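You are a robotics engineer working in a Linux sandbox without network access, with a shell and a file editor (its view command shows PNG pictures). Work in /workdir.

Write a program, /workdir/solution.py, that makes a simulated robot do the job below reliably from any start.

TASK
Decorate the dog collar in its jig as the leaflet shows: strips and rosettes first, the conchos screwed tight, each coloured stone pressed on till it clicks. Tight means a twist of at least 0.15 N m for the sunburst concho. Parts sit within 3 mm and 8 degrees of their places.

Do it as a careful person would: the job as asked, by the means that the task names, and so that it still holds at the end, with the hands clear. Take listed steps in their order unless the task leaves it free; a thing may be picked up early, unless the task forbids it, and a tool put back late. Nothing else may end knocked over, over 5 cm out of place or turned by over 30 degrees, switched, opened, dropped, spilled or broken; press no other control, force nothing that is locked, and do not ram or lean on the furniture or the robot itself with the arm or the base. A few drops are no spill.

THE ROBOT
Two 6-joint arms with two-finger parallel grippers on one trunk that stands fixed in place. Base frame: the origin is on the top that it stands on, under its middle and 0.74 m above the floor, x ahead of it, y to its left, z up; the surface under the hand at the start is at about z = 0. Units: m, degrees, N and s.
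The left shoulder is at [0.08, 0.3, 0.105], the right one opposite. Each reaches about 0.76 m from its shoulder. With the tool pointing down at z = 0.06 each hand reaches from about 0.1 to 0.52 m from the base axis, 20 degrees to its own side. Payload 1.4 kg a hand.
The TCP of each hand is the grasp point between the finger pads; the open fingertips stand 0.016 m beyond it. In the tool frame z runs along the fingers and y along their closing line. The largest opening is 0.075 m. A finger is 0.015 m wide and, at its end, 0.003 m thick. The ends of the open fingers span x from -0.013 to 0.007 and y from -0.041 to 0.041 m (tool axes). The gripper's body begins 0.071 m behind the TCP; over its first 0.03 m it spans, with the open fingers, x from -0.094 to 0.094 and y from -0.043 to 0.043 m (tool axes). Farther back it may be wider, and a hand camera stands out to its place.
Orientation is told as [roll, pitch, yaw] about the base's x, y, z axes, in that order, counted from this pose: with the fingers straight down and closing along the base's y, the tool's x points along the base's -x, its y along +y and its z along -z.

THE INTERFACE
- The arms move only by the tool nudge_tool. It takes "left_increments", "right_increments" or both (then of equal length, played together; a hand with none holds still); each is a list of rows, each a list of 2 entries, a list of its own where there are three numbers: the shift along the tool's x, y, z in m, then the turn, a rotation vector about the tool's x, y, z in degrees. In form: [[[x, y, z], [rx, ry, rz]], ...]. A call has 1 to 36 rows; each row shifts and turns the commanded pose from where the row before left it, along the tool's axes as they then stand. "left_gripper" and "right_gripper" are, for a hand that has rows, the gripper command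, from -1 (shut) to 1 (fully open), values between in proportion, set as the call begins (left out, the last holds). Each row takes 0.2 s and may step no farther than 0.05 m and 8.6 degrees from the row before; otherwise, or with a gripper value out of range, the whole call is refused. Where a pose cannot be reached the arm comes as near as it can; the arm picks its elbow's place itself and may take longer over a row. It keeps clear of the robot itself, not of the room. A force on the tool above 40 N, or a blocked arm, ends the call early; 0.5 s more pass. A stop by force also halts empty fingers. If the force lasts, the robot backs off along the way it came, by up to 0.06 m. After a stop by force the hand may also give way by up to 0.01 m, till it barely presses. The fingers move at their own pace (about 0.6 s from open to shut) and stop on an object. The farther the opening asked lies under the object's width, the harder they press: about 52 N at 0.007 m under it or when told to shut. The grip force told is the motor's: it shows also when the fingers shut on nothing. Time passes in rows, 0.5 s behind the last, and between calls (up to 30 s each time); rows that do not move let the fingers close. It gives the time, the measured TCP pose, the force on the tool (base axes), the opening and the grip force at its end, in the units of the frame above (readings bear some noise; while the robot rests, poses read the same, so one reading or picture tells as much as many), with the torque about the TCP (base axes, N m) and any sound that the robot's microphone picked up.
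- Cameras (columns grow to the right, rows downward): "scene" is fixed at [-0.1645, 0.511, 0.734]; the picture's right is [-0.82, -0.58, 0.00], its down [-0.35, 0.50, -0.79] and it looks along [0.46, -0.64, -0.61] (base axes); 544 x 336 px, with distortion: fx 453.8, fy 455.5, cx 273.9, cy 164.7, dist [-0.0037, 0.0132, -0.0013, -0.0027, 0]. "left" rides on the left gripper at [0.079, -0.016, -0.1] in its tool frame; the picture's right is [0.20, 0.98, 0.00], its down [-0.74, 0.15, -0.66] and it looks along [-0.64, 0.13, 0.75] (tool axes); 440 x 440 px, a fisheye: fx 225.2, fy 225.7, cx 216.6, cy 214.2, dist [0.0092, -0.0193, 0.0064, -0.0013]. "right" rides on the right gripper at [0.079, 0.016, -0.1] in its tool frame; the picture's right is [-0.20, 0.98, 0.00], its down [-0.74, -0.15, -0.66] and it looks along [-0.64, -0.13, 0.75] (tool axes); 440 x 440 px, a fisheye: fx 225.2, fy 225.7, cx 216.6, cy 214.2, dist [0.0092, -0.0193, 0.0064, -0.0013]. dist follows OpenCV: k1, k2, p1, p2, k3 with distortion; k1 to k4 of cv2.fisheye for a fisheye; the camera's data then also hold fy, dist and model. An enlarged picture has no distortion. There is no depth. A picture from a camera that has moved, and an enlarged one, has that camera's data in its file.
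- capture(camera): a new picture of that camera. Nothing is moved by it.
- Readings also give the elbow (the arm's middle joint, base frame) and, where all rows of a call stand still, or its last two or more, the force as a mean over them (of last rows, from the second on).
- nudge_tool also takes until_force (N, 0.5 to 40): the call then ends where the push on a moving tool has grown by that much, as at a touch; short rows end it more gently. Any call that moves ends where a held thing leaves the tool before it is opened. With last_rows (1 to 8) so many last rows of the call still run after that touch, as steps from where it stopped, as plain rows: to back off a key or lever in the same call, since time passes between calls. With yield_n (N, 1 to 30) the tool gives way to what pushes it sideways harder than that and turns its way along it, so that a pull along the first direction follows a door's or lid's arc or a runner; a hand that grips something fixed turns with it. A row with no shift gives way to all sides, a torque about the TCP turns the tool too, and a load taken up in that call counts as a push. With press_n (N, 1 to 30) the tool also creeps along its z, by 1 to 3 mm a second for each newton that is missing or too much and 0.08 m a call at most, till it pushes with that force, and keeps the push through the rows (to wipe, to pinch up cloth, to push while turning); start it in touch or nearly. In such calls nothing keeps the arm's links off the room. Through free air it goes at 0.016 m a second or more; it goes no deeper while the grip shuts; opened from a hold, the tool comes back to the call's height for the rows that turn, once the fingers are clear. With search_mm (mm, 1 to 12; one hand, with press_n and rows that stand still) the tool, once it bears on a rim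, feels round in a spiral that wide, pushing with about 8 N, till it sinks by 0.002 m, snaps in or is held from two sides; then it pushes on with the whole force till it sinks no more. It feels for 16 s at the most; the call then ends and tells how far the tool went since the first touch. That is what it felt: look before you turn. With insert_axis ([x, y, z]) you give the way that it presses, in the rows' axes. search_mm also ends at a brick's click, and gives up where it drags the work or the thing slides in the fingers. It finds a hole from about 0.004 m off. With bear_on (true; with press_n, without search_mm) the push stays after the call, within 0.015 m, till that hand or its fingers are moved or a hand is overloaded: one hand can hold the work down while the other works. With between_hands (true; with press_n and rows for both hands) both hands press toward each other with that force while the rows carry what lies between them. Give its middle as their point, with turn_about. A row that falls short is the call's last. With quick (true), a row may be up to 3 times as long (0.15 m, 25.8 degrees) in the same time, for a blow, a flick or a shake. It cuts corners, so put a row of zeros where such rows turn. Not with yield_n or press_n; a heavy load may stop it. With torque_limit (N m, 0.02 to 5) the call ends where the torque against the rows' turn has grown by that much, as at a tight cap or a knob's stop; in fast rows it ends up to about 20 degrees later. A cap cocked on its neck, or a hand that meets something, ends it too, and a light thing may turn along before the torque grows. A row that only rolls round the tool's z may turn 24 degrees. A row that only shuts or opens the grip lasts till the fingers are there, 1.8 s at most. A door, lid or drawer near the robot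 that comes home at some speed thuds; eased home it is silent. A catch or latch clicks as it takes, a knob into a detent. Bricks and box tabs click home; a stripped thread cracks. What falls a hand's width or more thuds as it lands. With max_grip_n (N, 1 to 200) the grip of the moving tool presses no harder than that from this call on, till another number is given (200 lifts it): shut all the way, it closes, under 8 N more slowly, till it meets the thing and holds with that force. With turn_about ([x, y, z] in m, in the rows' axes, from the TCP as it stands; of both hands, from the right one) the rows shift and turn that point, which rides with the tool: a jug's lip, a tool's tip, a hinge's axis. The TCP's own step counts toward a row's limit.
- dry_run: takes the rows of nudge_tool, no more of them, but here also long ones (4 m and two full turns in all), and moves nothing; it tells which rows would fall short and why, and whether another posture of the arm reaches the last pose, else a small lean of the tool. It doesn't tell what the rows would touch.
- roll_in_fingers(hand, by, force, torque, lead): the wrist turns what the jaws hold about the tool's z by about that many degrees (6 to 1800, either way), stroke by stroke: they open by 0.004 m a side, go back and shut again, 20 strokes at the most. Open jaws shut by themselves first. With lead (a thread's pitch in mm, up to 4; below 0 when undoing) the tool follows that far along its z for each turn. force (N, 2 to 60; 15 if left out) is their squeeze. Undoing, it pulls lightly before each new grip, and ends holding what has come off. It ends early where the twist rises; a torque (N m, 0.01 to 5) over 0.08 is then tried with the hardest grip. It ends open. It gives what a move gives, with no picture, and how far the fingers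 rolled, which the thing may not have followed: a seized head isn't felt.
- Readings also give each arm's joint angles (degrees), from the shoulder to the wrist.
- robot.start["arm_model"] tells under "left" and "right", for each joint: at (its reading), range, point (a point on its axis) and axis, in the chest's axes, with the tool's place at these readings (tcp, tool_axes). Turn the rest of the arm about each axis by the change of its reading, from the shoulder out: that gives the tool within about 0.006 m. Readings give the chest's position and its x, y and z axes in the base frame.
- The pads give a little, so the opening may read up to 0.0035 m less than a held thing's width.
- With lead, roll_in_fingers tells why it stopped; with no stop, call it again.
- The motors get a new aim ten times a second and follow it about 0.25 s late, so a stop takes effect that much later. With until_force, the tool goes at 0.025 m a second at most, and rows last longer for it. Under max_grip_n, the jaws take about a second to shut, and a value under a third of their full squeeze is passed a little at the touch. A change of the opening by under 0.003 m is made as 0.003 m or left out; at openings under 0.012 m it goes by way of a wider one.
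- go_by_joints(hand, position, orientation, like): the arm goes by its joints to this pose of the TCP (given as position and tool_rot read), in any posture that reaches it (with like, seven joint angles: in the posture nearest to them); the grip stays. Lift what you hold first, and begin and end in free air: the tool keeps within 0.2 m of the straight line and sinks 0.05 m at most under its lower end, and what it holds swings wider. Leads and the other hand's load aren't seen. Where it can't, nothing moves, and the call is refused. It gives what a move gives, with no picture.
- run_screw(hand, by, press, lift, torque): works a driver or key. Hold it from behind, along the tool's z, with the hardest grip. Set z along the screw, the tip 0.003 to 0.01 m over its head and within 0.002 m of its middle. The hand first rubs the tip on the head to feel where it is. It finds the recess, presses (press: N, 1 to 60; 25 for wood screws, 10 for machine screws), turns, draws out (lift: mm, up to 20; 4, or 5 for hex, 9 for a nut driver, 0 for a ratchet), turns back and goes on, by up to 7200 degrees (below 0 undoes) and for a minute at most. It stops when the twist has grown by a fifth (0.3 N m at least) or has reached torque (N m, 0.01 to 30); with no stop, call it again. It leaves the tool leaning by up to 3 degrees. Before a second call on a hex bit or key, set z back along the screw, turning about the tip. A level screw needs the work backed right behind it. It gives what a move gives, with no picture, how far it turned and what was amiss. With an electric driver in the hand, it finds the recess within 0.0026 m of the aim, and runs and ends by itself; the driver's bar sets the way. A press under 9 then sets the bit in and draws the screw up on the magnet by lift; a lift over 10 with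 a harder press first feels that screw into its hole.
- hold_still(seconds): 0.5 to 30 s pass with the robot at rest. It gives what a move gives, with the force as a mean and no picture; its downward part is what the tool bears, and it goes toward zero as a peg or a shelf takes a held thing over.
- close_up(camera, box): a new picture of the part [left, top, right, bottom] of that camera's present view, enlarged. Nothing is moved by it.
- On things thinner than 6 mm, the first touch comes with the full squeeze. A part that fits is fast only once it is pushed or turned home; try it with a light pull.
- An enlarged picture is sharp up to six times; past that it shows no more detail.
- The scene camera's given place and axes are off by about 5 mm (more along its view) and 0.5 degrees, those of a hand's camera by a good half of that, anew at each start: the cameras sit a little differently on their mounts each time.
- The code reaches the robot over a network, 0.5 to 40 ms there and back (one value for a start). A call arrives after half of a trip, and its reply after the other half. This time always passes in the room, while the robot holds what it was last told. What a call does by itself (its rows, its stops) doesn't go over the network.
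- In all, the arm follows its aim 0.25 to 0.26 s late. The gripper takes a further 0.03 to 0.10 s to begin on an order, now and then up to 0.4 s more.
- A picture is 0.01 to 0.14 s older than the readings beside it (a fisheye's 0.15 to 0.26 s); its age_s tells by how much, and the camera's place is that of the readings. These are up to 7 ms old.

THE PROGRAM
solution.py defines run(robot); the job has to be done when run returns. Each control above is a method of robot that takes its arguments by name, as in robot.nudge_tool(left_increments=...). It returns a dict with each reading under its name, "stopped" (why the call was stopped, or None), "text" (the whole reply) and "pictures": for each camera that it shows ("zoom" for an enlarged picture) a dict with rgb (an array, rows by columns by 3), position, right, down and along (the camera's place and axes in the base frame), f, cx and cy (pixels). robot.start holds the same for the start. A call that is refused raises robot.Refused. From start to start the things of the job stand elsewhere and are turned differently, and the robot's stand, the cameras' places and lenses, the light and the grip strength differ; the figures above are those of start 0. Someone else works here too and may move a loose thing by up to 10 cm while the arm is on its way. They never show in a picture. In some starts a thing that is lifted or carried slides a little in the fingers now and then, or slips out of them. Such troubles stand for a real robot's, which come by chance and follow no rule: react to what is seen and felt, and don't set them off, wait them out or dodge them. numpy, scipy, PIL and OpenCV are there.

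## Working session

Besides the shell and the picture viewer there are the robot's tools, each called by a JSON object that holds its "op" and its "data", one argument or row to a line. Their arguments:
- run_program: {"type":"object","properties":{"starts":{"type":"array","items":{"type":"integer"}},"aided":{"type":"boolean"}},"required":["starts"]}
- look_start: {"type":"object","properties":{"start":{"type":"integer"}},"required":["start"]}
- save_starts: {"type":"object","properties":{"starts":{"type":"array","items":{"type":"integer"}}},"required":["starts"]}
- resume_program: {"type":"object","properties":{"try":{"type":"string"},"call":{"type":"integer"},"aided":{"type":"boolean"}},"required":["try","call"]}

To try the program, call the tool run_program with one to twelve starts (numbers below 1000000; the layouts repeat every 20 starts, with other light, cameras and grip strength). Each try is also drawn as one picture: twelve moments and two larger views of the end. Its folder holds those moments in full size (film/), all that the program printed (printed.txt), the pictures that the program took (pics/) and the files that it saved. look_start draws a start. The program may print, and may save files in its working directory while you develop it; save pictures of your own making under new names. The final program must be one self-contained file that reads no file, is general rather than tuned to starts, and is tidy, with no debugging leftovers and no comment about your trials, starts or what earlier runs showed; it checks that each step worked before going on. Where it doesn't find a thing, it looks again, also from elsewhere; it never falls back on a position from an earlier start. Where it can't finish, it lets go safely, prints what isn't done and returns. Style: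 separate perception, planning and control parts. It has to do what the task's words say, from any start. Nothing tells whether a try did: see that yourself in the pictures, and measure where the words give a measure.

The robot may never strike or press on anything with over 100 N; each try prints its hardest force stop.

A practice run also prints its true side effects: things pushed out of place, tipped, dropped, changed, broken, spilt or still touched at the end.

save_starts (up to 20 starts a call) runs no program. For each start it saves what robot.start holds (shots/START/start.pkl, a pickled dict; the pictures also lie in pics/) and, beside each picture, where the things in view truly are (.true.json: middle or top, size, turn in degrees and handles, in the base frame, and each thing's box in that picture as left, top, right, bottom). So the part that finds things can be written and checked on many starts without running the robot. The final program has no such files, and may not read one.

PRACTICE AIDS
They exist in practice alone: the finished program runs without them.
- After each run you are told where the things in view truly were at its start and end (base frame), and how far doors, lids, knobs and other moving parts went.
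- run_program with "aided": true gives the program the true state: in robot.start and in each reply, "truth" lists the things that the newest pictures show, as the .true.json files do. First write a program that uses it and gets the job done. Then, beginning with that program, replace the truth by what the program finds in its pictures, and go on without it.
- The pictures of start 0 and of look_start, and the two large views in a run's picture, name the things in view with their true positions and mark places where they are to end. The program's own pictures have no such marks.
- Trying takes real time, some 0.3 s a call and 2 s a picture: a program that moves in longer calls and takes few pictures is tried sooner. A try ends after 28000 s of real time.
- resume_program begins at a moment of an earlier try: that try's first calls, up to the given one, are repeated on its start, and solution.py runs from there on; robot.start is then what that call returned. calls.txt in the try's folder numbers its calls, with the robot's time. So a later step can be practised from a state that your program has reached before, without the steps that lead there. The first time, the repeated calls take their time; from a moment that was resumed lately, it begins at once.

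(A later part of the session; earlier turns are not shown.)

```bash
cd /workdir; cat src/d_parts.py
```

```text
# --------------------------------------------------------------------------------------
# Finding the parts
# --------------------------------------------------------------------------------------

@dataclass(eq=False)
class Part:
    """A part and its pose; misses counts the grasps at it that failed."""

    shape: object
    frame: np.ndarray
    misses: list = field(default_factory=list)

    @property
    def middle(self):
        return apply(self.frame, self.shape.HEIGHT / 2 * UP)

    @property
    def tilt(self):
        return angle_between(self.frame[:3, 2], UP)

    @property
    def solid(self):
        return self.shape.solid.moved(self.frame)

    @property
    def close_up(self):
        """The ball that an enlarged picture of the part has to show."""
        return self.middle, self.shape.SPAN + 12 * MM


def name_colours(features, names):
    """For each pixel's features, the index of the nearest of these colours of the palette."""
    palette = colour_features([PALETTE[name] for name in names])
    return np.linalg.norm((features[..., None, :] - palette) * [0.45, 1, 0.6], axis=-1).argmin(-1)


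class TopView:
    """The wide picture of a look laid flat on the table, with each cell's colour named."""

    SPACING, LEVEL, RANGE = 2 * MM, 12 * MM, 0.34
    GRID = level_grid((-0.15, 0.32), (-0.45, 0.37), SPACING, LEVEL)
    GROUND = colour_features(Bench.paint(GRID))
    # For each kind of part: its colours, half the width and length of the patch that they
    # fill, and the least score of such a patch.
    PATCHES = {"strip": (["black"], 10 * MM, 40 * MM, 0.45),
               "rosette": (["red", "teal"], 15 * MM, 15 * MM, 0.55),
               "concho": (["silver", "white"], 11 * MM, 11 * MM, 0.5),
               "stone": (["red", "blue", "white", "silver", "brass"], 6 * MM, 6 * MM, 0.3)}

    def __init__(self, look, nearest_x):
        self.look, picture = look, look.pictures[0]
        self.shown = self.shows(self.GRID)
        view = colour_features(picture.sample(picture.project(look.local(self.GRID))))
        view -= np.median((view - self.GROUND)[self.shown], axis=0)
        self.colours = np.array(list(PALETTE))[name_colours(view, PALETTE)]
        pale = np.isin(self.colours, ["white", "silver"]) & self.shown
        gaudy = np.isin(self.colours, ["red", "blue", "teal"])
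        self.free = (self.shown & (self.GRID[..., 0] > nearest_x) & (gaudy | ~self.fittings())
                     & ~(pale & self.sheets(pale))
                     & (gaudy | (self.colours == "black") | self.stands_out(view)))

    def shows(self, points):
        look, picture = self.look, self.look.pictures[0]
        shown = (picture.shows(picture.project(look.local(points)))
                 & (np.linalg.norm(points - look.eye, axis=-1) < self.RANGE))
        shown[shown] = ~look.hidden(points[shown], 3 * MM)
        return shown

    def fittings(self):
        """The cells that show the jig's rim, the buckle, a pin or a post."""
        strap = (Bench.TROUGH[0], (-0.24, Bench.BUCKLE[1][0]))
        fixed = within(self.GRID, Bench.JIG, 4 * MM) & ~within(self.GRID, strap, -3 * MM)
        for y in Collar.PINS + Collar.POSTS:
            ray = np.array([0, y, 0.019]) - self.look.eye
            cell = self.look.eye + ray * (self.LEVEL - self.look.eye[2]) / ray[2]
            fixed |= np.linalg.norm(self.GRID - cell, axis=-1) < 7 * MM
        return fixed

    def sheets(self, pale):
        """The pale areas that are too wide for a part: the leaflet, or a glare."""
        share = cv2.blur((pale | ~self.shown).astype(np.float32), (19, 19))
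        return cv2.dilate(((share > 0.8) & pale).astype(np.uint8), np.ones((25, 25))) > 0

    def stands_out(self, view):
        """The cells that differ from the ground about them more than shade and glare do."""
        excess = np.clip(128 + 40 * (view - self.GROUND), 0, 255).astype(np.uint8)
        nearest = distance_transform_edt(~self.shown, return_distances=False, return_indices=True)
        ground = cv2.medianBlur(excess[tuple(nearest)], 25)
        return np.linalg.norm((excess / 40 - ground / 40) * [0.7, 1, 0.7], axis=-1) > 0.3

    def cover(self, part):
        """Leaves out the cells that show a known part."""
        near = ((np.linalg.norm(self.GRID - part.middle, axis=-1) < part.shape.SPAN + 0.04)
                & np.isin(self.colours, self.PATCHES[part.shape.name][0]))
        self.free[near] &= ~part.solid.hides(self.look.eye, 2 * self.GRID[near] - self.look.eye,
                                             2 * MM)

    def blobs(self):
        """The patches that could be parts, the largest kind first: kind, place and yaw."""
        def mean(mask, kernel):
            return cv2.filter2D(mask.astype(np.float32), -1, kernel / np.float32(kernel.sum()),
                                borderType=cv2.BORDER_CONSTANT)

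        def from_line(offsets, half, yaw):
            offsets = np.abs(offsets @ rotation(yaw * UP))
            return np.hypot(offsets[..., 0], np.maximum(offsets[..., 1] - half, 0))

        found = []
        for kind, (colours, width, length, least) in self.PATCHES.items():
            coloured = np.isin(self.colours, colours) & self.free
            span = (-length - 14 * MM, length + 15 * MM)
            cells, scores = level_grid(span, span, self.SPACING, 0), []
            yaws = np.arange(-90, 90, 10) * DEG if length > width else [0.0]
            for yaw in yaws:
                outside = from_line(cells, length - width, yaw) - width
                inside, around = outside < 0.1 * MM, np.abs(outside - 8.5 * MM) < 2 * MM
                clutter = mean(coloured, around) / np.maximum(mean(self.shown, around), 0.1)
                scores.append((mean(coloured, inside) - 1.5 * clutter)
                              * (mean(self.shown, inside) > 0.9))
            score, best = np.max(scores, axis=0), np.argmax(scores, axis=0)
            while score.max() > least:
                at = np.unravel_index(score.argmax(), score.shape)
                place, yaw = self.GRID[at], yaws[best[at]]
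                for _ in range(3):
                    patch = from_line(self.GRID - place, length - width, yaw) < width + 6 * MM
                    place = self.GRID[patch & coloured].mean(0)
                found.append((kind, place, yaw))
                score[from_line(self.GRID - place, 2 * (length - width), yaw) < 2.4 * width] = 0
                score[at] = 0
                self.free &= ~patch
        return found


def colour_at(look, points, names):
    """Which of the named colours the sharpest picture shows at these points; the last if none."""
    picture = look.pictures[-1]
    features = colour_features(picture.sample(picture.project(look.local(points))))
    seen = np.array(list(PALETTE))[name_colours(features, PALETTE)]
    best = max(names[:-1], key=lambda name: (seen == name).sum())
    return best if (seen == best).mean() > 0.15 else names[-1]


def face_fits(look, part):
    """Whether the part turns a face to the camera that bears it out: a stone's by its colour."""
    rise = unit(apply(inverse(part.frame), look.eye))[2]
    if part.shape.name != "stone":
        return abs(rise) > 0.25
    if rise < -0.4:
        base = apply(part.frame, circle(5 * MM, 0.0, 24))
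        return colour_at(look, base, ("red", "blue", "white", "silver", "brass")) == "brass"
    dome = apply(part.frame, circle(3 * MM, 11.5 * MM, 24))
    return rise < 0.2 or colour_at(look, dome, Stone.COLOURS) == part.shape.colour


def fit_part(look, part, covariance, reaches):
    """The part as the look shows it, sought from its given pose, and the fit."""
    into = inverse(part.frame)
    fit = fit_edges([look], lambda eye: part.shape.edges(apply(into, eye)).moved(part.frame),
                    part.middle, covariance, np.array(reaches) * MM)
    return Part(part.shape, fit.motion @ part.frame), fit


def best_fit(look, parts, covariance, reaches):
    """The best of the fits from these poses, and from the turns that their patterns ask for."""
    starts = [Part(part.shape, part.frame @ pose(axes=rotation(share * part.shape.period * UP)))
              for part in parts
              for share in ((0, -1 / 3, 1 / 3) if 0 < part.shape.period < np.pi else (0,))]
    return max((fit_part(look, start, covariance, reaches) for start in starts),
               key=lambda found: found[1].score * (1.0 if face_fits(look, found[0]) else 0.5))


def identify(look, kind, place, yaw):
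    """The part of that kind near the place, however it lies; None if there is none."""
    disc = place + np.vstack([circle(radius * MM, 0, 3 * radius) for radius in range(1, 8)])
    shape = {"strip": Strip, "concho": Concho,
             "rosette": lambda: Rosette(colour_at(look, disc, ("red", "teal"))),
             "stone": lambda: Stone(colour_at(look, disc, Stone.COLOURS))}[kind]()

    def starts(tilts, shifts):
        turns = [rotation(tilt * DEG * axis) @ rotation(yaw * UP)
                 for tilt, count in tilts for axis in circle(1.0, 0.0, count)]
        return [Part(shape, pose(place + shift, turn) @ pose(-shape.HEIGHT / 2 * UP))
                for turn, shift in product(turns, shifts)]

    if kind == "strip":
        shifts = np.outer([0, -5, 5, -11, 11, -17, 17], rotation(yaw * UP)[:, 1]) * MM
        rounds = [starts([(0, 1)], shifts[:3]), starts([(0, 1), (10, 4)], shifts)]
    else:
        tilts = {"stone": [(35, 6), (90, 10), (145, 6), (180, 1)], "rosette": [(20, 4)],
                 "concho": [(30, 6), (90, 8), (150, 4), (180, 1)]}[kind]
        rounds = [starts([(0, 1)], [np.zeros(3)]),
                  starts([(0, 1)], circle(3 * MM, 0, 4)) + starts(tilts, [np.zeros(3)])]
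    doubt, best = spread(4 * MM, [8 * DEG, 8 * DEG, 12 * DEG]), []
    for parts in rounds:
        part, fit = best_fit(look, best + parts, doubt, (5, 3.5, 2.5, 1.5, 1, 0.6, 0.4))
        best = [part]
        if fit.support > 0.78 and face_fits(look, part):
            break
    identify.fit = fit
    return part if fit.score > 0.42 and face_fits(look, part) else None


def find_held(look, held):
    """The part in the fingers anew; the look and the part's pose are in the tool's frame.

    One picture tells little of its depth, so that is kept unless the part has slid.
    """
    sight = unit(held.middle - look.eye)
    firm = spread(1.5 * MM, [0.5 * DEG, (2 if held.shape.period else 0.5) * DEG, 3 * DEG])
    firm[:3, :3] -= 0.999 * (1.5 * MM) ** 2 * np.outer(sight, sight)
    found, fit = best_fit(look, [held], firm, (3, 2, 1, 0.8, 0.8))
    find_held.info = ["firm", fit.support, twist_of(found.frame @ inverse(held.frame), held.middle)]
    if fit.support > 0.45 and np.linalg.norm(found.middle - held.middle) < 2 * MM:
        return found
    slides = product((0, -4 * MM, 4 * MM), (0, 3 * MM), (0, -0.3, 0.3))
    starts = [Part(held.shape, motion(np.array([x, 0, z, 0, turn, 0]), held.middle) @ held.frame)
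              for x, z, turn in slides]
    loose = spread([1.5 * MM, 0.7 * MM, 2 * MM], [1 * DEG, 10 * DEG, 3 * DEG])
    slid, other = best_fit(look, starts, loose, (4, 2.5, 1.5, 1, 0.8, 0.8))
    find_held.info += ["slid", other.support, twist_of(slid.frame @ inverse(held.frame), held.middle)]
    if other.support > max(0.45, fit.support + 0.1):
        return slid
    return found if fit.support > 0.3 else None


class Scene:
    """What is known to lie where: the loose parts, the collar and its filled seats."""

    TABLE = Hull.box((-1, 1), (-1, 1), 0.0)

    def __init__(self, nearest_x):
        self.nearest_x = nearest_x
        self.bench, self.collar = Bench(), Collar()
        self.collar_pose = np.eye(4)
        self.loose, self.filled = [], []

    def seated(self, seat):
        return Part(seat.shape, self.collar_pose @ seat.frame)

    def is_on(self, part, seat):
        """Whether the part sits over the seat's pin, at whatever depth."""
        offset = inverse(self.seated(seat).frame) @ part.frame
        askew = part.shape.name == "strip" and abs(wrapped(yaw_of(offset), np.pi)) > 4 * DEG
        return (np.linalg.norm(offset[:2, 3]) < 2.2 * MM and part.tilt < 10 * DEG and not askew
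                and part.frame[2, 3] < seat.entry - 0.5 * MM)

    def placed(self):
        return [self.seated(seat) for seat in self.filled]

    def floors(self):
        return [self.TABLE] + self.bench.floors

    def solids(self, without=None, pins=True):
        spikes = self.bench.spikes + [pin.solid.moved(self.collar_pose)
                                      for pin in self.collar.pins if pins]
        return self.floors() + spikes + [part.solid for part in self.loose + self.placed()
                                         if part is not without]

    def on_collar(self, edges, eye, covers):
        """Edges of the collar at their place on the bench, but for those that seats' parts hide."""
        edges = edges.moved(self.collar_pose)
        for seat in covers:
            edges = edges[~self.seated(seat).solid.hides(eye, edges.points, 0.2 * MM)]
        return edges

    def landmarks(self, eye):
        return self.bench.edges(eye) + self.on_collar(self.collar.pin_edges(eye), eye, self.filled)

    def find_collar(self, look, y):
        """Notes how the collar, which is loose in the jig, lies about y.

        Its stitches repeat, so the pins and the parts on them tell first which is which.
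        """
        eye, known = look.eye, self.collar_pose
        near = [seat for seat in self.filled if abs(seat.y - y) < 0.11]
        stitches = self.collar.stitches[np.abs(self.collar.stitches.points[:, 1] - y) < 0.05]
        stitches = self.on_collar(stitches, eye, near)
        pins = self.on_collar(self.collar.pin_edges(eye), eye, self.filled)
        outlines = [self.on_collar(seat.shape.outline(apply(inverse(seat.frame), eye))
                                   .moved(seat.frame), eye, near[index + 1:])
                    for index, seat in enumerate(near) if seat.shape.name != "rosette"]
        marks = Edges.join([pins, stitches[np.abs(stitches.along[:, 1]) > 0.5], *outlines])

        def fit_from(start, edges, shift, reaches):
            fit = fit_edges([look], lambda _: edges.moved(start), np.array([0, y, Collar.TOP]),
                            spread(shift, 0.4 * DEG), np.array(reaches) * MM)
            return fit.support, fit.motion @ start

        _, rough = max((fit_from(start, marks, [1 * MM, 2 * MM, 1 * MM], (3, 2, 1.2, 0.8, 0.6))
                        for start in (np.eye(4), inverse(known))), key=lambda tried: tried[0])
        support, fine = fit_from(rough, stitches + pins, 0.7 * MM, (1, 0.6, 0.4, 0.3, 0.2))
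        self.find_info = twist_of(fine @ inverse(rough), np.array([0, y, Collar.TOP]))
        if support > 0.3:
            self.collar_pose = fine @ known
        return support

    def find_on(self, look, seat):
        """The part that the look shows on the seat's pin, or None."""
        part, doubt = self.seated(seat), spread([seat.shape.PLAY, seat.shape.PLAY, 2 * MM], 2 * DEG)
        starts = [Part(part.shape, shifted(part.frame, rise * UP)) for rise in (0, 3 * MM)]
        part, fit = best_fit(look, starts, doubt, (3, 2, 1, 0.5, 0.3, 0.2))
        self.find_on_fit = fit
        return part if fit.support > 0.42 and self.is_on(part, seat) else None

    def rest(self, look, part):
        """The part, moved along the line of sight onto the thing that it lies on."""
        shape = part.shape
        rise = np.hypot(shape.RADIUS * part.frame[2, 0], shape.SPAN * part.frame[2, 1])
        flat = part.tilt < np.pi / 2 and rise < 1.5 * MM
        if flat:
            upright = rotation_vector(turn_onto(part.frame[:3, 2], UP))
            part = Part(shape, motion(np.r_[0, 0, 0, upright], part.middle) @ part.frame)
        corners = part.solid.corners
        core = np.vstack([part.middle + 0.7 * (corners - part.middle), part.middle])
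        lowest = corners[corners[:, 2].argmin()]
        length = np.linspace(-1, 1, 21) * (shape.SPAN - shape.RADIUS)
        feet = apply(part.frame, np.outer(length, [0, 1, 0])) if flat else lowest[None]
        ray = (part.middle - look.eye) / (part.middle - look.eye)[2]

        def misfit(solid):
            shift = ray * (solid.top - lowest[2])
            afloat = max(0.0, solid.distance(feet + shift).min())
            sunk = max(0.0, *(-floor.distance(core + shift).min() for floor in self.floors()))
            return 2 * afloat + 2 * sunk + 0.3 * abs(shift[2])

        under = min(self.solids(), key=misfit)
        if misfit(under) > 4 * MM:
            return part
        part = Part(shape, shifted(part.frame, ray * (under.top - lowest[2])))
        tilt = 0.2 * DEG if flat else 2 * DEG
        doubt = spread([1.5 * MM, 1.5 * MM, 0.05 * MM], [tilt, tilt, 3 * DEG])
        return fit_part(look, part, doubt, (1.5, 0.8, 0.5, 0.3, 0.2))[0]

    def discover(self, look, kind, place, yaw):
        """Notes the part that the look's last picture shows at the place, if there is one."""
        alike = {"stone": ["concho"], "concho": ["stone"]}.get(kind, [])
        for name in [kind] + alike:
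            part = identify(look, name, place, yaw)
            if part:
                self.loose = [other for other in self.loose if other.shape.name != name
                              or np.linalg.norm(other.middle - part.middle) > part.shape.RADIUS]
                self.loose.append(self.rest(look, part))
                return self.loose[-1]
        return None

    def refresh(self, look, part):
        """Finds a loose part anew in a look that enlarges it; forgets it if it is gone."""
        self.loose.remove(part)
        found, fit = fit_part(look, part, spread(3 * MM, 5 * DEG), (4, 2.5, 1.5, 1, 0.6, 0.4, 0.3))
        if fit.support > 0.7 and face_fits(look, found):
            found = self.rest(look, found)
        else:
            found = self.discover(look, part.shape.name, part.middle, yaw_of(part.frame))
            if found is None or found.shape.name != part.shape.name:
                return False
            self.loose.remove(found)
        part.shape, part.frame = found.shape, found.frame
        self.loose.append(part)
        return True

    def update(self, look, enlarge, sure=None):
        """Takes in a wide picture; enlarge(point, radius) adds a closer one to the look."""
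        view = TopView(look, self.nearest_x)
        for part in self.placed():
            view.cover(part)
        blobs = view.blobs()
        beyond = np.array([2 * place - look.eye for _, place, _ in blobs]).reshape(-1, 3)
        for part in [part for part in self.loose if part is not sure]:
            missing = not part.solid.hides(look.eye, beyond, 1 * MM).any()
            if part in self.loose and missing and view.shows(part.solid.corners).all():
                self.refresh(enlarge(*part.close_up), part)
        for (kind, place, yaw), far in zip(blobs, beyond):
            if not any(part.solid.hides(look.eye, far[None], 3 * MM)[0] for part in self.loose):
                self.discover(enlarge(place, 0.065 if kind == "strip" else 0.03), kind, place, yaw)
```

{"op": "run_program", "data": {
  "starts": [80,81,62,63],
  "aided": true
}}

```text
start 80: the program ran to its end; ended at 404 s after 221 calls; force stops 0; side effects: none; picture: runs/021_start80/film.png
truly, at the start (base frame, m): leather overlay strip middle [0.34, 0.042, 0.018], turned -87.0 degrees; leather overlay strip middle [0.346, -0.282, 0.018], turned -90.0 degrees; leather rosette middle [0.275, -0.025, 0.018], turned -90.0 degrees; leather rosette middle [0.275, -0.315, 0.018], turned -90.0 degrees; leather rosette middle [0.275, 0.095, 0.018], turned -90.0 degrees; sunburst concho middle [0.257, 0.239, 0.005], turned 98.0 degrees; sunburst concho middle [0.235, -0.425, 0.005], turned -144.0 degrees; sunburst concho middle [0.255, -0.162, 0.013], turned 159.0 degrees; stone stud middle [0.309, -0.374, 0.006], turned -79.0 degrees; stone stud middle [0.384, -0.301, 0.006], turned -111.0 degrees; stone stud middle [0.285, -0.231, 0.014], turned -171.0 degrees;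 stone stud middle [0.398, -0.194, 0.006], turned -45.0 degrees; stone stud middle [0.39, -0.012, 0.006], turned 142.0 degrees; stone stud middle [0.315, 0.143, 0.01], turned 160.0 degrees; knurled pommel nut middle [0.315, 0.305, 0.011], turned 90.0 degrees; steel butt ring middle [0.32, 0.38, 0.005], turned -90.0 degrees
truly, at the end (base frame, m): leather overlay strip middle [0.193, -0.23, 0.021], turned -91.0 degrees; leather overlay strip middle [0.19, 0.027, 0.015], turned -90.0 degrees; leather rosette middle [0.275, -0.025, 0.018], turned -90.0 degrees; leather rosette middle [0.275, -0.315, 0.018], turned -90.0 degrees; leather rosette middle [0.275, 0.095, 0.018], turned -90.0 degrees; sunburst concho middle [0.257, 0.239, 0.005], turned 98.0 degrees; sunburst concho middle [0.235, -0.425, 0.005], turned -144.0 degrees; sunburst concho middle [0.255, -0.162, 0.013], turned 159.0 degrees; stone stud middle [0.309, -0.374, 0.006], turned -79.0 degrees; stone stud middle [0.384, -0.301, 0.006], turned -111.0 degrees; stone stud middle [0.285, -0.231, 0.014], turned -171.0 degrees; stone stud middle [0.398, -0.194, 0.006], turned -45.0 degrees; stone stud middle [0.39, -0.012, 0.006], turned 142.0 degrees; stone stud middle [0.315, 0.143, 0.01], turned 160.0 degrees; leather handle ring middle [0.24, 0.325, 0.007], turned -90.0 degrees; leather handle ring middle [0.25, 0.395, 0.007], turned -90.0 degrees
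Giving up: no black strip was found within reach.
Not done: the black strip -128 mm from the middle; the teal rosette +54 mm from the middle; the red rosette +0 mm from the middle; the teal rosette -54 mm from the middle; the silver concho +54 mm from the middle; the silver concho +0 mm from the middle; the silver concho -54 mm from the middle; the blue stone +160 mm from the middle; the red stone +128 mm from the middle; the white stone +96 mm f
calls 221 sim 404.1 real 443

start 81: the program ran to its end; ended at 2070 s after 872 calls; force stops 0; side effects: none; picture: runs/021_start81/film.png
truly, at the start (base frame, m): leather overlay strip middle [0.395, 0.209, 0.018], turned -94.0 degrees; leather overlay strip middle [0.385, -0.135, 0.018], turned -90.0 degrees; leather rosette middle [0.325, 0.125, 0.018], turned -90.0 degrees; leather rosette middle [0.325, -0.165, 0.018], turned -90.0 degrees; leather rosette middle [0.325, 0.245, 0.018], turned -90.0 degrees; sunburst concho middle [0.332, 0.358, 0.005], turned 3.0 degrees; sunburst concho middle [0.456, -0.218, 0.005], turned -40.0 degrees; sunburst concho middle [0.448, -0.139, 0.005], turned -163.0 degrees; stone stud middle [0.348, -0.026, 0.014], turned 173.0 degrees; stone stud middle [0.303, -0.083, 0.014], turned -3.0 degrees; stone stud middle [0.351, -0.283, 0.006], turned 166.0 degrees; stone stud middle [0.426, -0.051, 0.006], turned 78.0 degrees; stone stud middle [0.156, 0.174, 0.006], turned -171.0 degrees; stone stud middle [0.44, -0.011, 0.006], turned 160.0 degrees; knurled pommel nut middle [0.365, 0.455, 0.011], turned 90.0 degrees; leather handle ring middle [0.29, 0.475, 0.007], turned -90.0 degrees
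truly, at the end (base frame, m): leather overlay strip middle [0.24, 0.179, 0.015], turned -90.0 degrees; leather overlay strip middle [0.24, -0.077, 0.015], turned -90.0 degrees; leather rosette middle [0.24, 0.105, 0.015], turned -46.0 degrees; leather rosette middle [0.239, 0.051, 0.015], turned -43.0 degrees; leather rosette middle [0.24, -0.003, 0.015], turned 32.0 degrees; sunburst concho middle [0.239, 0.105, 0.022], turned 63.0 degrees; sunburst concho middle [0.239, -0.003, 0.022], turned 58.0 degrees; sunburst concho middle [0.239, 0.051, 0.022], turned -77.0 degrees; stone stud middle [0.239, 0.211, 0.023], turned 168.0 degrees; stone stud middle [0.239, -0.077, 0.023], turned -3.0 degrees; stone stud middle [0.239, 0.147, 0.023], turned 137.0 degrees; stone stud middle [0.239, -0.045, 0.023], turned 78.0 degrees; stone stud middle [0.239, 0.179, 0.023], turned -169.0 degrees; stone stud middle [0.24, -0.109, 0.023], turned 162.0 degrees; leather handle ring middle [0.29, 0.475, 0.007], turned -90.0 degrees; knurled pommel nut middle [0.365, 0.455, 0.011], turned 90.0 degrees
The collar is decorated.
calls 872 sim 2069.5 real 2601

start 62: the program ran to its end; ended at 1312 s after 597 calls; force stops 0; side effects: none; picture: runs/021_start62/film.png
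truly, at the start (base frame, m): leather overlay strip middle [0.383, 0.051, 0.014], turned -82.0 degrees; leather overlay strip middle [0.379, -0.234, 0.018], turned -83.0 degrees; leather rosette middle [0.325, 0.025, 0.018], turned -90.0 degrees; leather rosette middle [0.325, -0.265, 0.018], turned -90.0 degrees; leather rosette middle [0.325, 0.145, 0.018], turned -90.0 degrees; sunburst concho middle [0.333, 0.258, 0.005], turned -148.0 degrees; sunburst concho middle [0.341, -0.075, 0.013], turned -30.0 degrees; sunburst concho middle [0.336, -0.14, 0.013], turned -87.0 degrees; stone stud middle [0.289, -0.219, 0.006], turned 2.0 degrees; stone stud middle [0.36, -0.031, 0.014], turned -167.0 degrees; stone stud middle [0.453, 0.016, 0.006], turned -134.0 degrees; stone stud middle [0.46, 0.156, 0.006], turned 47.0 degrees; stone stud middle [0.445, -0.225, 0.006], turned -60.0 degrees; stone stud middle [0.344, -0.339, 0.006], turned 151.0 degrees; knurled pommel nut middle [0.365, 0.355, 0.011], turned 90.0 degrees; leather handle ring middle [0.29, 0.375, 0.007], turned -90.0 degrees
truly, at the end (base frame, m): leather overlay strip middle [0.24, -0.177, 0.015], turned -90.0 degrees; leather overlay strip middle [0.24, 0.079, 0.015], turned -90.0 degrees; leather rosette middle [0.24, -0.104, 0.015], turned -68.0 degrees; leather rosette middle [0.24, -0.049, 0.015], turned -91.0 degrees; leather rosette middle [0.24, 0.005, 0.015], turned -46.0 degrees; sunburst concho middle [0.284, 0.113, 0.014], turned -95.0 degrees; sunburst concho middle [0.239, -0.05, 0.022], turned 127.0 degrees; sunburst concho middle [0.24, 0.004, 0.022], turned 74.0 degrees; stone stud middle [0.289, -0.219, 0.006], turned 2.0 degrees; stone stud middle [0.36, -0.031, 0.014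], turned -167.0 degrees; stone stud middle [0.453, 0.016, 0.006], turned -134.0 degrees; stone stud middle [0.46, 0.156, 0.006], turned 47.0 degrees; stone stud middle [0.445, -0.225, 0.006], turned -60.0 degrees; stone stud middle [0.344, -0.339, 0.006], turned 151.0 degrees; leather handle ring middle [0.22, 0.385, 0.007], turned -90.0 degrees; leather handle ring middle [0.29, 0.375, 0.007], turned -90.0 degrees
Giving up: no silver concho was found within reach.
Not done: the silver concho -54 mm from the middle; the blue stone +160 mm from the middle; the red stone +128 mm from the middle; the white stone +96 mm from the middle; the white stone -96 mm from the middle; the red stone -128 mm from the middle; the blue stone -160 mm from the middle
calls 597 sim 1312.0 real 1614

start 63: the program ran to its end; ended at 2684 s after 1095 calls; force stops 0; side effects: none; picture: runs/021_start63/film.png
truly, at the start (base frame, m): leather overlay strip middle [0.334, 0.009, 0.018], turned -89.0 degrees; leather overlay strip middle [0.337, -0.335, 0.018], turned -82.0 degrees; leather rosette middle [0.275, -0.075, 0.018], turned -90.0 degrees; leather rosette middle [0.275, -0.365, 0.018], turned -90.0 degrees; leather rosette middle [0.275, 0.045, 0.018], turned -90.0 degrees; sunburst concho middle [0.395, -0.036, 0.005], turned -111.0 degrees; sunburst concho middle [0.306, -0.461, 0.005], turned 116.0 degrees; sunburst concho middle [0.381, -0.226, 0.005], turned 68.0 degrees; stone stud middle [0.134, -0.032, 0.006], turned -23.0 degrees; stone stud middle [0.306, -0.134, 0.014], turned 160.0 degrees; stone stud middle [0.266, -0.234, 0.014], turned -159.0 degrees; stone stud middle [0.412, 0.076, 0.006], turned 159.0 degrees; stone stud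 middle [0.303, -0.249, 0.014], turned 28.0 degrees; stone stud middle [0.398, -0.097, 0.006], turned 107.0 degrees; knurled pommel nut middle [0.315, 0.255, 0.011], turned 90.0 degrees; steel butt ring middle [0.32, 0.33, 0.005], turned -90.0 degrees
truly, at the end (base frame, m): leather overlay strip middle [0.189, -0.277, 0.015], turned -91.0 degrees; leather overlay strip middle [0.19, -0.021, 0.015], turned -90.0 degrees; leather rosette middle [0.19, -0.095, 0.015], turned -47.0 degrees; leather rosette middle [0.19, -0.149, 0.015], turned 65.0 degrees; leather rosette middle [0.189, -0.203, 0.015], turned -137.0 degrees; sunburst concho middle [0.189, -0.203, 0.022], turned 30.0 degrees; sunburst concho middle [0.189, -0.149, 0.022], turned 59.0 degrees; sunburst concho middle [0.189, -0.095, 0.022], turned -134.0 degrees; stone stud middle [0.189, 0.011, 0.023], turned -22.0 degrees; stone stud middle [0.189, -0.021, 0.023], turned 161.0 degrees; stone stud middle [0.189, -0.053, 0.023], turned -162.0 degrees; stone stud middle [0.419, 0.078, 0.006], turned 153.0 degrees; stone stud middle [0.303, -0.249, 0.014], turned 28.0 degrees; stone stud middle [0.398, -0.097, 0.006], turned 107.0 degrees; leather handle ring middle [0.24, 0.275, 0.007], turned -90.0 degrees; leather handle ring middle [0.25, 0.345, 0.007], turned -90.0 degrees
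Giving up: the white stone -96 mm from the middle couldn't be fitted.
Not done: the white stone -96 mm from the middle; the red stone -128 mm from the middle; the blue stone -160 mm from the middle
calls 1095 sim 2683.7 real 3322
```

```bash
cd /workdir/runs; for r in 021_*; do echo == $r; grep -E "TROUBLE|DONE|TIMES|STOPPED|SURVEY" $r/verbose.txt | cut -c1-170; done
```

```text
== 021_start62
52 SURVEY 14 mount 0.84
82 DONE the black strip +128 mm from the middle t=121 real=158
113 DONE the black strip -128 mm from the middle t=202 real=234
187 DONE the teal rosette +54 mm from the middle t=386 real=461
217 DONE the red rosette +0 mm from the middle t=459 real=545
247 DONE the teal rosette -54 mm from the middle t=537 real=632
361 DONE the silver concho +54 mm from the middle t=825 real=1017
476 DONE the silver concho +0 mm from the middle t=1115 real=1383
491 STOPPED stopped in row 10 (left hand): the held thing left the tool; the commanded pose is now the measured one time: 1154.8
491 TROUBLE the left hand was stopped: stopped in row 10 (left hand): the held thing left the tool; the commanded pose is now the measured one
597 TIMES {'go_by_joints': [5, 3, 6], 'nudge_tool': [357, 1296, 1306], 'capture': [108, 84, 0], 'close_up': [127, 100, 0]} cpu 131
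== 021_start63
54 SURVEY 14 mount 0.77
84 DONE the black strip +128 mm from the middle t=130 real=164
112 DONE the black strip -128 mm from the middle t=193 real=216
140 DONE the teal rosette +54 mm from the middle t=259 real=298
170 DONE the red rosette +0 mm from the middle t=335 real=395
199 DONE the teal rosette -54 mm from the middle t=411 real=486
316 DONE the silver concho +54 mm from the middle t=702 real=888
352 TROUBLE the concho didn't find its pin
431 STOPPED stopped in row 28 (right hand): the arm was blocked (hand on something outside); the commanded pose is now the measured one time: 1042.5
431 TROUBLE the right hand was stopped: stopped in row 28 (right hand): the arm was blocked (hand on something outside); the commanded pose is now the measured one
475 TROUBLE the concho didn't find its pin
556 DONE the silver concho +0 mm from the middle t=1329 real=1785
594 TROUBLE the concho didn't find its pin
798 DONE the silver concho -54 mm from the middle t=1866 real=2493
830 DONE the blue stone +160 mm from the middle t=1948 real=2589
862 DONE the red stone +128 mm from the middle t=2032 real=2700
906 DONE the white stone +96 mm from the middle t=2160 real=2899
940 TROUBLE the right hand fell short of its goal
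989 TROUBLE no stone stayed in sight
1018 TROUBLE the fingers didn't get down beside the stone
1037 TROUBLE the fingers didn't get down beside the stone
1053 TROUBLE the fingers didn't get down beside the stone
1070 TROUBLE the fingers didn't get down beside the stone
1086 TROUBLE the fingers didn't get down beside the stone
1095 TIMES {'go_by_joints': [13, 7, 12], 'nudge_tool': [695, 2801, 2672], 'capture': [173, 132, 0], 'close_up': [214, 155, 0]} cpu 228
== 021_start80
51 SURVEY 14 mount 0.82
80 DONE the black strip +128 mm from the middle t=112 real=148
111 TROUBLE the black strip -128 mm from the middle doesn't sit yet
141 TROUBLE the fingers missed the strip
221 TIMES {'go_by_joints': [6, 3, 6], 'nudge_tool': [101, 270, 398], 'capture': [62, 50, 0], 'close_up': [52, 42, 0]} cpu 76
== 021_start81
53 SURVEY 14 mount 0.76
80 DONE the black strip +128 mm from the middle t=117 real=154
111 DONE the black strip -128 mm from the middle t=198 real=218
142 DONE the teal rosette +54 mm from the middle t=278 real=321
153 TROUBLE the rosette is no longer under the hand
202 TROUBLE the red rosette +0 mm from the middle doesn't sit yet
243 DONE the red rosette +0 mm from the middle t=512 real=587
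272 DONE the teal rosette -54 mm from the middle t=587 real=670
386 DONE the silver concho +54 mm from the middle t=870 real=1039
514 DONE the silver concho +0 mm from the middle t=1180 real=1436
588 STOPPED stopped in row 26 (right hand): the arm was blocked (hand on something outside); the commanded pose is now the measured one time: 1390.3
588 TROUBLE the right hand was stopped: stopped in row 26 (right hand): the arm was blocked (hand on something outside); the commanded pose is now the measured one
657 DONE the silver concho -54 mm from the middle t=1525 real=1931
695 DONE the blue stone +160 mm from the middle t=1627 real=2063
728 DONE the red stone +128 mm from the middle t=1712 real=2167
729 TROUBLE the left hand fell short of its goal
767 DONE the white stone +96 mm from the middle t=1805 real=2275
801 DONE the white stone -96 mm from the middle t=1891 real=2379
835 DONE the red stone -128 mm from the middle t=1974 real=2470
871 DONE the blue stone -160 mm from the middle t=2064 real=2599
872 TIMES {'go_by_joints': [11, 8, 10], 'nudge_tool': [551, 2224, 2059], 'capture': [136, 103, 0], 'close_up': [174, 130, 0]} cpu 138
```

View /workdir/runs/021_start81/film.png

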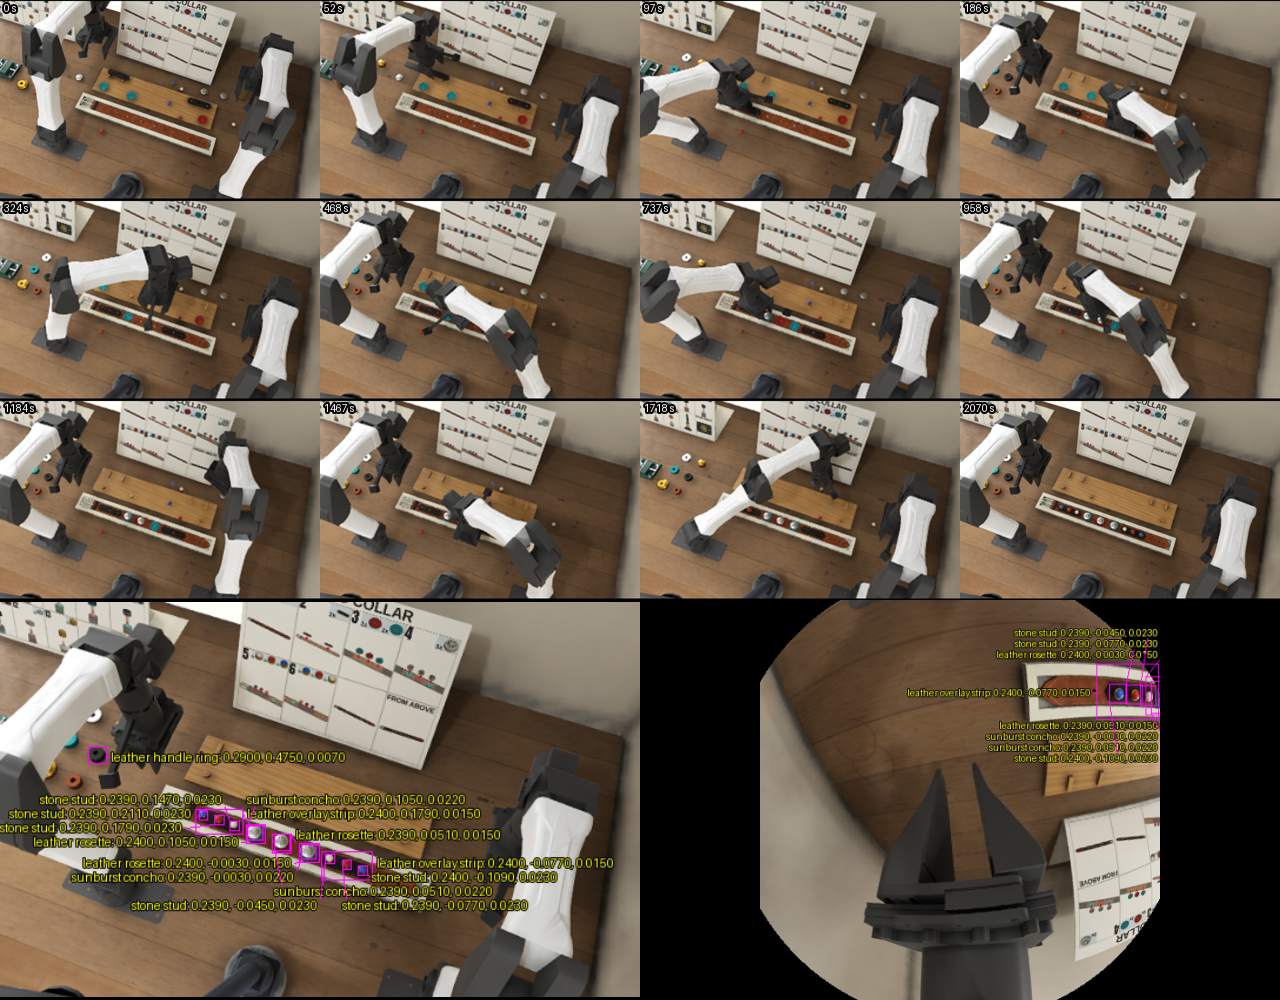

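```bash
cd /workdir/runs; awk '$1>=80 && $1<=150' 021_start80/verbose.txt | cut -c1-190 | grep -v "discover.*None"
```

```text
80   look r [-0.0  0.6 -0.8 -0.0 -0.1  0.0] 0.61
80   collar [ 0.1 -0.2  0.1 -0.2 -0.3 -0.2] 0.68
80   on strip [-0.1  0.0 -0.9  0.1  0.5 -0.2] 0.92
80 DONE the black strip +128 mm from the middle t=112 real=148
80 GRASP strip -0.128 ('right', 'black strip [149.8 143.4  16.0] t0', '[149.3 151.4  32.0] [93  0  0]', 0.0357, 3.1) 0.1s
81   travel r 3 [149.3 151.4  57.0] [93  0  0] err [-0.8  1.0  4.2]
84   look r [-0.9 -0.7  4.6  0.3 -0.1  0.1] 0.96
84   refresh True black strip [150.0 142.4  16.0] t0
84 GRASP strip -0.128 ('right', 'black strip [150.0 142.4  16.0] t0', '[149.5 150.4  32.0] [93  0  0]', 0.0357, 2.8) 0.1s
86   JUMP r [-0.2 -0.0 -2.5]
87   settle [ 0.2  0.2 -1.4 -0.1  0.2  0.1] F [-1.2 -0.2 -0.9] q [-4, 43, -46, 25, -11, -14] [1, -17, 18, -10, 4, 6]
89   look r [ 0.4 -0.8 -0.3 -0.0  0.0 -0.0] 0.95
89   refresh True black strip [150.0 142.4  16.0] t0
91   glide [ 0.2  0.2 -1.1  0.0  0.1  0.1] F [ 0.1 -0.3  0.3] q [-4, 26, -11, -5, -12, -17] [1, -17, 18, -10, 4, 6]
93   shut 15 0.0257 10.1
95   travel r 3 [  -1.1 -120.5   51.2] [90  0  0] err [-0.6  0.5  1.5]
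97   look r [-1.6  2.0 -2.9 -0.3  0.7  0.1] 0.88
97   held firm 0.9 [-0.5 -0.2 -0.3  0.3 -0.3  0.0] [ 7.1 -0.2 12.5]
97   collar [-0.2  0.2  0.2  0.0 -0.4 -0.1] 0.97
97   PART at [-2.9  2.6 37.1] tilt 0.2
100   settle [-0.7 -0.6 -0.2 -0.2  0.2  0.1] F [-0.3 -0.3 -0.2] q [12, 18, -6, 8, -7, -2] [-10, -14, 9, 2, 6, -3]
102   look r [ 0.5  0.2 -0.2 -0.0 -0.0 -0.1] 0.92
102   held firm 0.88 [ 0.0 -0.0 -0.0  0.1 -0.0  0.0] [ 7.1 -0.2 12.5]
102   collar [-0.2  0.4  0.3 -0.2 -0.6 -0.2] 0.97
102   PART at [-0.2 -0.7 24.2] tilt 0.5
104   glide [ 0.9 -1.0  2.0 -0.2 -0.5 -0.1] F [0.5 1.3 2.2] q [15, -24, -26, 34, 48, 16] [-10, -14, 9, 2, 6, -3]
106   look r [ 0.1 -0.4  0.5 -0.1  0.1 -0.0] 0.92
106   held firm 0.87 [ 0.1  0.1  0.0  0.1 -1.0  0.1] [ 7.1 -0.1 12.5]
106   collar [-0.1  0.3  0.3 -0.2 -0.7 -0.2] 0.97
106   PART at [ 1.0 -1.4 20.6] tilt 1.2
107   glide [ 1.6 -1.3  5.7 -0.3 -0.6 -0.1] F [0.0 1.5 4.9] q [2, -49, -96, 131, 59, 11] [-10, -14, 9, 2, 6, -3]
111   look r [ 0.2  0.4 -0.8  0.0 -0.2 -0.1] 0.70
111   collar [-0.1  0.3  0.6 -0.5 -0.7 -0.2] 0.66
111   on strip None 0.37
111 TROUBLE the black strip -128 mm from the middle doesn't sit yet
111 PRINT the black strip -128 mm from the middle: the black strip -128 mm from the middle doesn't sit yet; trying again
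115   JUMP r [ 0.2 -0.3 -2.9]
116   look r [-0.6 -1.5  0.3  0.2 -0.1 -0.0] 0.75
116 GRASP strip -0.128 ('right', 'black strip [  -0.1 -127.7   14.9] t1', '[  -0.1 -127.7   31.4] [90  0  0]', 0.0317, 3.9) 1.0s
117   travel r 1 [  -0.1 -127.7   56.4] [90  0  0] err [ 0.1 -0.5  1.9]
120   look r [ 0.2  0.7  0.4 -0.3  0.3  0.1] 0.71
120   refresh False black strip [  -0.1 -127.7   14.9] t1
122 GRASP strip -0.128 None 0.0s
123   travel r 4 [  10.0 -195.0  150.0] [-60  -1   3] err [ 3.5 -2.2 -0.2]
124   look r [ 0.6 -1.1  0.7  0.7 -0.7  0.1] 0.81
125   discover strip [   4.9 -133.7] black strip [   4.4 -133.3   24.3] t19 0.47
125 GRASP strip -0.128 ('right', 'black strip [   4.4 -133.3   24.3] t19', '[   6.4 -136.1   39.9] [ 93 -11   6]', 0.0357, 4.7) 0.1s
126   travel r 4 [   6.4 -136.1   64.9] [ 93 -11   6] err [ 0.8 -1.7  1.4]
129   look r [-0.8 -0.5 -1.3 -0.5  0.4 -0.4] 0.74
129   discover strip [   4.8 -133.5] black strip [   4.5 -135.1   23.2] t15 0.46
129   refresh True black strip [   4.5 -135.1   23.2] t15
129 GRASP strip -0.128 ('right', 'black strip [   4.5 -135.1   23.2] t15', '[   6.3 -133.8   39.1] [-92  -5  -6]', 0.0357, 3.0) 0.0s
130   travel r 4 [   6.3 -133.8   64.1] [-92  -5  -6] err [-0.6  0.7  1.7]
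133   look r [ 0.2  0.8  0.6  0.4 -0.2 -0.1] 0.62
133   discover strip [   4.8 -135.0] black strip [   8.8 -127.3   36.5] t6 0.54
133   refresh True black strip [   8.8 -127.3   36.5] t6
133 GRASP strip -0.128 ('right', 'black strip [   8.8 -127.3   36.5] t6', '[  10.4 -126.6   52.4] [-90  -3  -6]', 0.0357, 0.9) 0.0s
135   settle [-0.7  0.1 -1.1 -0.1  0.3  0.2] F [-1.1  0.7 -0.7] q [18, 34, 15, -7, -1, -2] [-11, -18, -9, 5, 2, -1]
137   look r [ 0.6 -0.3  0.2  0.0  0.1  0.2] 0.62
137   discover strip [   8.9 -127.2] black strip [   9.9 -125.7   38.8] t6 0.55
137   refresh True black strip [   9.9 -125.7   38.8] t6
139   glide [ 0.4 -0.2  0.0 -0.2 -0.1  0.0] F [-0.1  0.8  0.4] q [20, 20, 5, -8, 15, 8] [-11, -18, -9, 5, 2, -1]
141   shut 15 0.0 0.1
141 TROUBLE the fingers missed the strip
141 PRINT the black strip -128 mm from the middle: the fingers missed the strip; trying again
145   JUMP r [-0.0 -0.1 -2.9]
146   look r [ 0.1 -1.4 -0.6  0.1  0.0 -0.1] 0.75
146 GRASP strip -0.128 ('right', 'black strip [   9.9 -125.7   38.8] t6', '[  10.0 -124.1   54.7] [91  6  0]', 0.0357, 1.5) 0.0s
147   travel r 4 [  10.0 -124.1   79.7] [91  6  0] err [ 2.7  4.0 -0.6]
150   look r [-0.7  1.2 -1.1 -0.2  0.1 -0.1] 0.74
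150   refresh False black strip [   9.9 -125.7   38.8] t6
```

```bash
cd /workdir; cat dev/common.py; cat dev/h6.py
```

```text
import sys,pickle,time,glob
exec(''.join(open(f).read() for f in sorted(glob.glob('/workdir/src/[a-z]_*.py'))))
from scipy.optimize import least_squares
np.set_printoptions(suppress=True,linewidth=200,precision=2)
U=np.array([MM]*3+[DEG]*3)
def mkpic(d):
    p=Picture.__new__(Picture); p.__dict__.update(d); p.rgb=np.asarray(p.rgb,np.float32); return p
def mklook(k):
    return Look([mkpic(d) for d in k['look']['pictures']],k['look']['camera'],[(s,inverse(k['mount'])) for s in Gripper.fingers(k['opening'])+[Gripper.BODY]])
def notes(pattern,name='look'):
    out=[]
    for d in sorted(glob.glob('/workdir/runs/'+pattern)):
        try: log=pickle.load(open(d+'/log.pkl','rb'))
        except FileNotFoundError: continue
        for n,k,r in log:
            if n=='note' and k==name: r['dir']=d.split('/')[-1]; out.append(r)
    return out
def show(look,i,edges=None,crop=None,size=None,gamma=0.8,label=None):
    p=look.pictures[i]; im=(255*(np.clip(p.rgb[:,:,::-1],0,255)/255)**gamma).astype(np.uint8); o=np.zeros(2)
    if crop is not None:
        c=p.project(look.local(crop[0])); r=crop[1]*p.focal[0]/np.linalg.norm(crop[0]-look.eye); o=np.round(c-r); n=int(2*r)
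        im=cv2.warpAffine(im,np.array([[1,0,-o[0]],[0,1,-o[1]]]),(n,n))
    s=(size or im.shape[1])/im.shape[1]; im=cv2.resize(im,None,fx=s,fy=s,interpolation=cv2.INTER_CUBIC if s>1 else cv2.INTER_AREA)
    if size: im=cv2.resize(im,(size,size))
    if edges is not None:
        e=edges[~look.hidden(edges.points)]
        for u in p.project(look.local(e.points)):
            u=(u-o+.5)*s-.5
            if abs(u).max()<3000: cv2.circle(im,tuple(np.round(u*8).astype(int)),6,(0,255,0),-1,cv2.LINE_AA,3)
    if label: cv2.putText(im,label,(2,12),0,0.4,(0,255,255),1)
    return im
def sheet(ims,cols,name='/workdir/pics/m1.png'):
    ims=list(ims); ims+=[np.zeros_like(ims[0])]*(-len(ims)%cols)
    cv2.imwrite(name,np.vstack([np.hstack(ims[i:i+cols]) for i in range(0,len(ims),cols)]))
def measure_idx(look,edges,reach,pivot):
    """dev version: returns index, pulls, offsets, steepness"""
    idx=np.arange(len(edges)); keep=~look.hidden(edges.points,0.7*MM); out=[]
    for picture in sorted(look.pictures,key=lambda p:-p.focal[0]):
        shown=keep&picture.shows(picture.project(look.local(edges.points))); keep&=~shown
        if not shown.any(): continue
        r=Look([picture],look.camera).measure(edges[shown],reach,pivot); out.append(np.c_[r,idx[shown]])
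    return np.vstack(out) if out else np.zeros((0,10))
def bundle(items,make,v0,sd,reaches,names=None):
    """items: dict(look, frame, cov, pivot); make(v,item)->shape with edges(eye); frames get refined"""
    v=np.array(v0,float); sd=np.array(sd,float)
    for it in items: it['tw']=np.zeros(6)
    for reach in reaches:
        H=np.diag(sd**-2.); g=-(v-v0)/sd**2; keep=[]; allr=[]; cache={}
        def shapes(it):
            key=it.get('key')
            if key not in cache: cache[key]=[make(v,it)]+[make(v+1e-3*np.eye(len(v))[j],it) for j in range(len(v))]
            return cache[key]
        for it in items:
            l=it['look']; F=motion(it['tw'],it['pivot'])@it['frame']; eye=apply(inverse(F),l.eye); S=shapes(it); e=S[0].edges(eye); ew=e.moved(F)
            r=measure_idx(l,ew,reach*MM,it['pivot']); it['n']=len(r); r=r[r[:,7]>2.5]; i=r[:,9].astype(int); D=[]
            for s in S[1:]:
                e2=s.edges(eye); D.append((((e2.points-e.points)@F[:3,:3].T)[i]*r[:,:3]).sum(1)/1e-3 if len(e2)==len(e) else np.zeros(len(i)))
            A=r[:,:6]; B=np.clip(np.array(D).T,-40,40); y=r[:,6]; nz=np.maximum(0.5,r[:,8]/4); Pi=np.linalg.inv(it['cov']); st=np.zeros(6)
            for soft in (3,2,1,1):
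                w=np.minimum(1,r[:,7]/6)/nz**2/(1+((y-A@st)/(soft*nz))**2); Haa=A.T@(A*w[:,None])+Pi; ga=A.T@(w*y)-Pi@it['tw']; st=np.linalg.solve(Haa,ga)
            Hab=A.T@(B*w[:,None]); X=np.linalg.solve(Haa,Hab); H+=B.T@(B*w[:,None])-Hab.T@X; g+=B.T@(w*y)-Hab.T@st; keep.append((st,X)); allr.append(y-A@st)
            it['support']=(abs(y-A@st)<0.8).sum()/max(it['n'],1); it['res']=(i,y-A@st,e)
        dv=np.linalg.solve(H,g); v+=dv
        for it,(st,X) in zip(items,keep): it['tw']=it['tw']+st-X@dv
    for it in items: it['fitted']=motion(it['tw'],it['pivot'])@it['frame']
    print('median res',np.median(abs(np.concatenate(allr))).round(3),'support',np.array([it['support'] for it in items]))
    print(' '.join('%s=%.2f(%.2f)'%t for t in zip(names or range(len(v)),v,np.sqrt(np.diag(np.linalg.inv(H))))))
    make(v,items[0]); return v
def stream(run):
    out=[]
    with open(glob.glob('/workdir/runs/%s/looks.pkl'%run)[0],'rb') as f:
        while True:
            try: out.append(pickle.load(f))
            except Exception: break
    return out
def SH(name,colour): return {'strip':Strip,'concho':Concho,'rosette':Rosette,'stone':Stone}[name](colour)
def pics_of(k): return [mkpic(dict(d,rgb=cv2.imdecode(d['rgb'],1))) for d in k['pics']]
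def blockers_of(k): return [(s,inverse(k['mount'])) for s in Gripper.fingers(k['opening'])+[Gripper.BODY]]
def look_of(k,held=True):
    b=blockers_of(k)
    if held and k['held']: b.append((SH(*k['held'][:2]).solid,inverse(k['mount'])@k['held'][2]))
    return Look(pics_of(k),k['camera'],b)
def hand_look(k): return Look(pics_of(k),k['mount'],blockers_of(k))
def show2(look,i,edges,pivot,crop,size,reach=0.2*MM,label=None):
    """edges that match in green, the others in red"""
    p=look.pictures[i]; im=show(look,i,None,crop,size,0.6,label)
    c=p.project(look.local(crop[0])); r=crop[1]*p.focal[0]/np.linalg.norm(crop[0]-look.eye); o=np.round(c-r); s=size/int(2*r)
    m=measure_idx(look,edges,reach,pivot)
    for row in m:
        u=(p.project(look.local(edges.points[int(row[9])]))-o+.5)*s-.5; ok=abs(row[6])<0.9 and row[7]>3
        if abs(u).max()<3000: cv2.circle(im,tuple(np.round(u*8).astype(int)),9,(0,255,0) if ok else (0,0,255),-1,cv2.LINE_AA,3)
    return im
from common import *
run=sys.argv[1]; O=np.array([float(sys.argv[2]),float(sys.argv[3]),0])
A=stream(run)
def truth_near(k,name,p):
    c=[np.array(t['centre'])-O for t in k['truth'] if name in t['name'] and 'centre' in t]
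    if not c: return None
    c=min(c,key=lambda x:np.linalg.norm(x-p)); return c if np.linalg.norm(c-p)<0.015 else None
seats=leaflet_steps(); R={}; last=-99; t0=time.time()
for k in A:
    if not k['held'] or len(k['pics'])<2: continue
    name=k['held'][0]; T=k['camera']@inverse(k['mount'])
    if k['n']-last>12: F=k['held'][2]
    last=k['n']
    f=find_held(hand_look(k),Part(SH(*k['held'][:2]),F)); info=find_held.info
    if f is None: print(k['n'],'none',info); continue
    F=f.frame; p=Part(f.shape,T@f.frame).middle; t=truth_near(k,name,p)
    if t is None or abs(p[0])>0.02: continue
    sc=Scene(0); sc.collar_pose=k['collar']; sc.filled=seats[:k['filled']]; seat=seats[k['filled']]
    sup=sc.find_collar(look_of(k),seat.y); rel=apply(inverse(sc.collar_pose),p)
    R.setdefault(name,[]).append(np.r_[k['n'],(rel-t)/MM,sup,sc.find_info[1]/MM,info[1],len(info)>3,((p-t)@T[:3,:3])[[0,2]]/MM])
for n,r in R.items():
    r=np.array(r); print(n,len(r),'\n mean',r[:,1:].mean(0),'\n sd  ',r[:,1:].std(0),'\n min ',r[:,1:].min(0),'\n max ',r[:,1:].max(0))
print(np.array(R['stone'])[::3,2].round(1),time.time()-t0)
```

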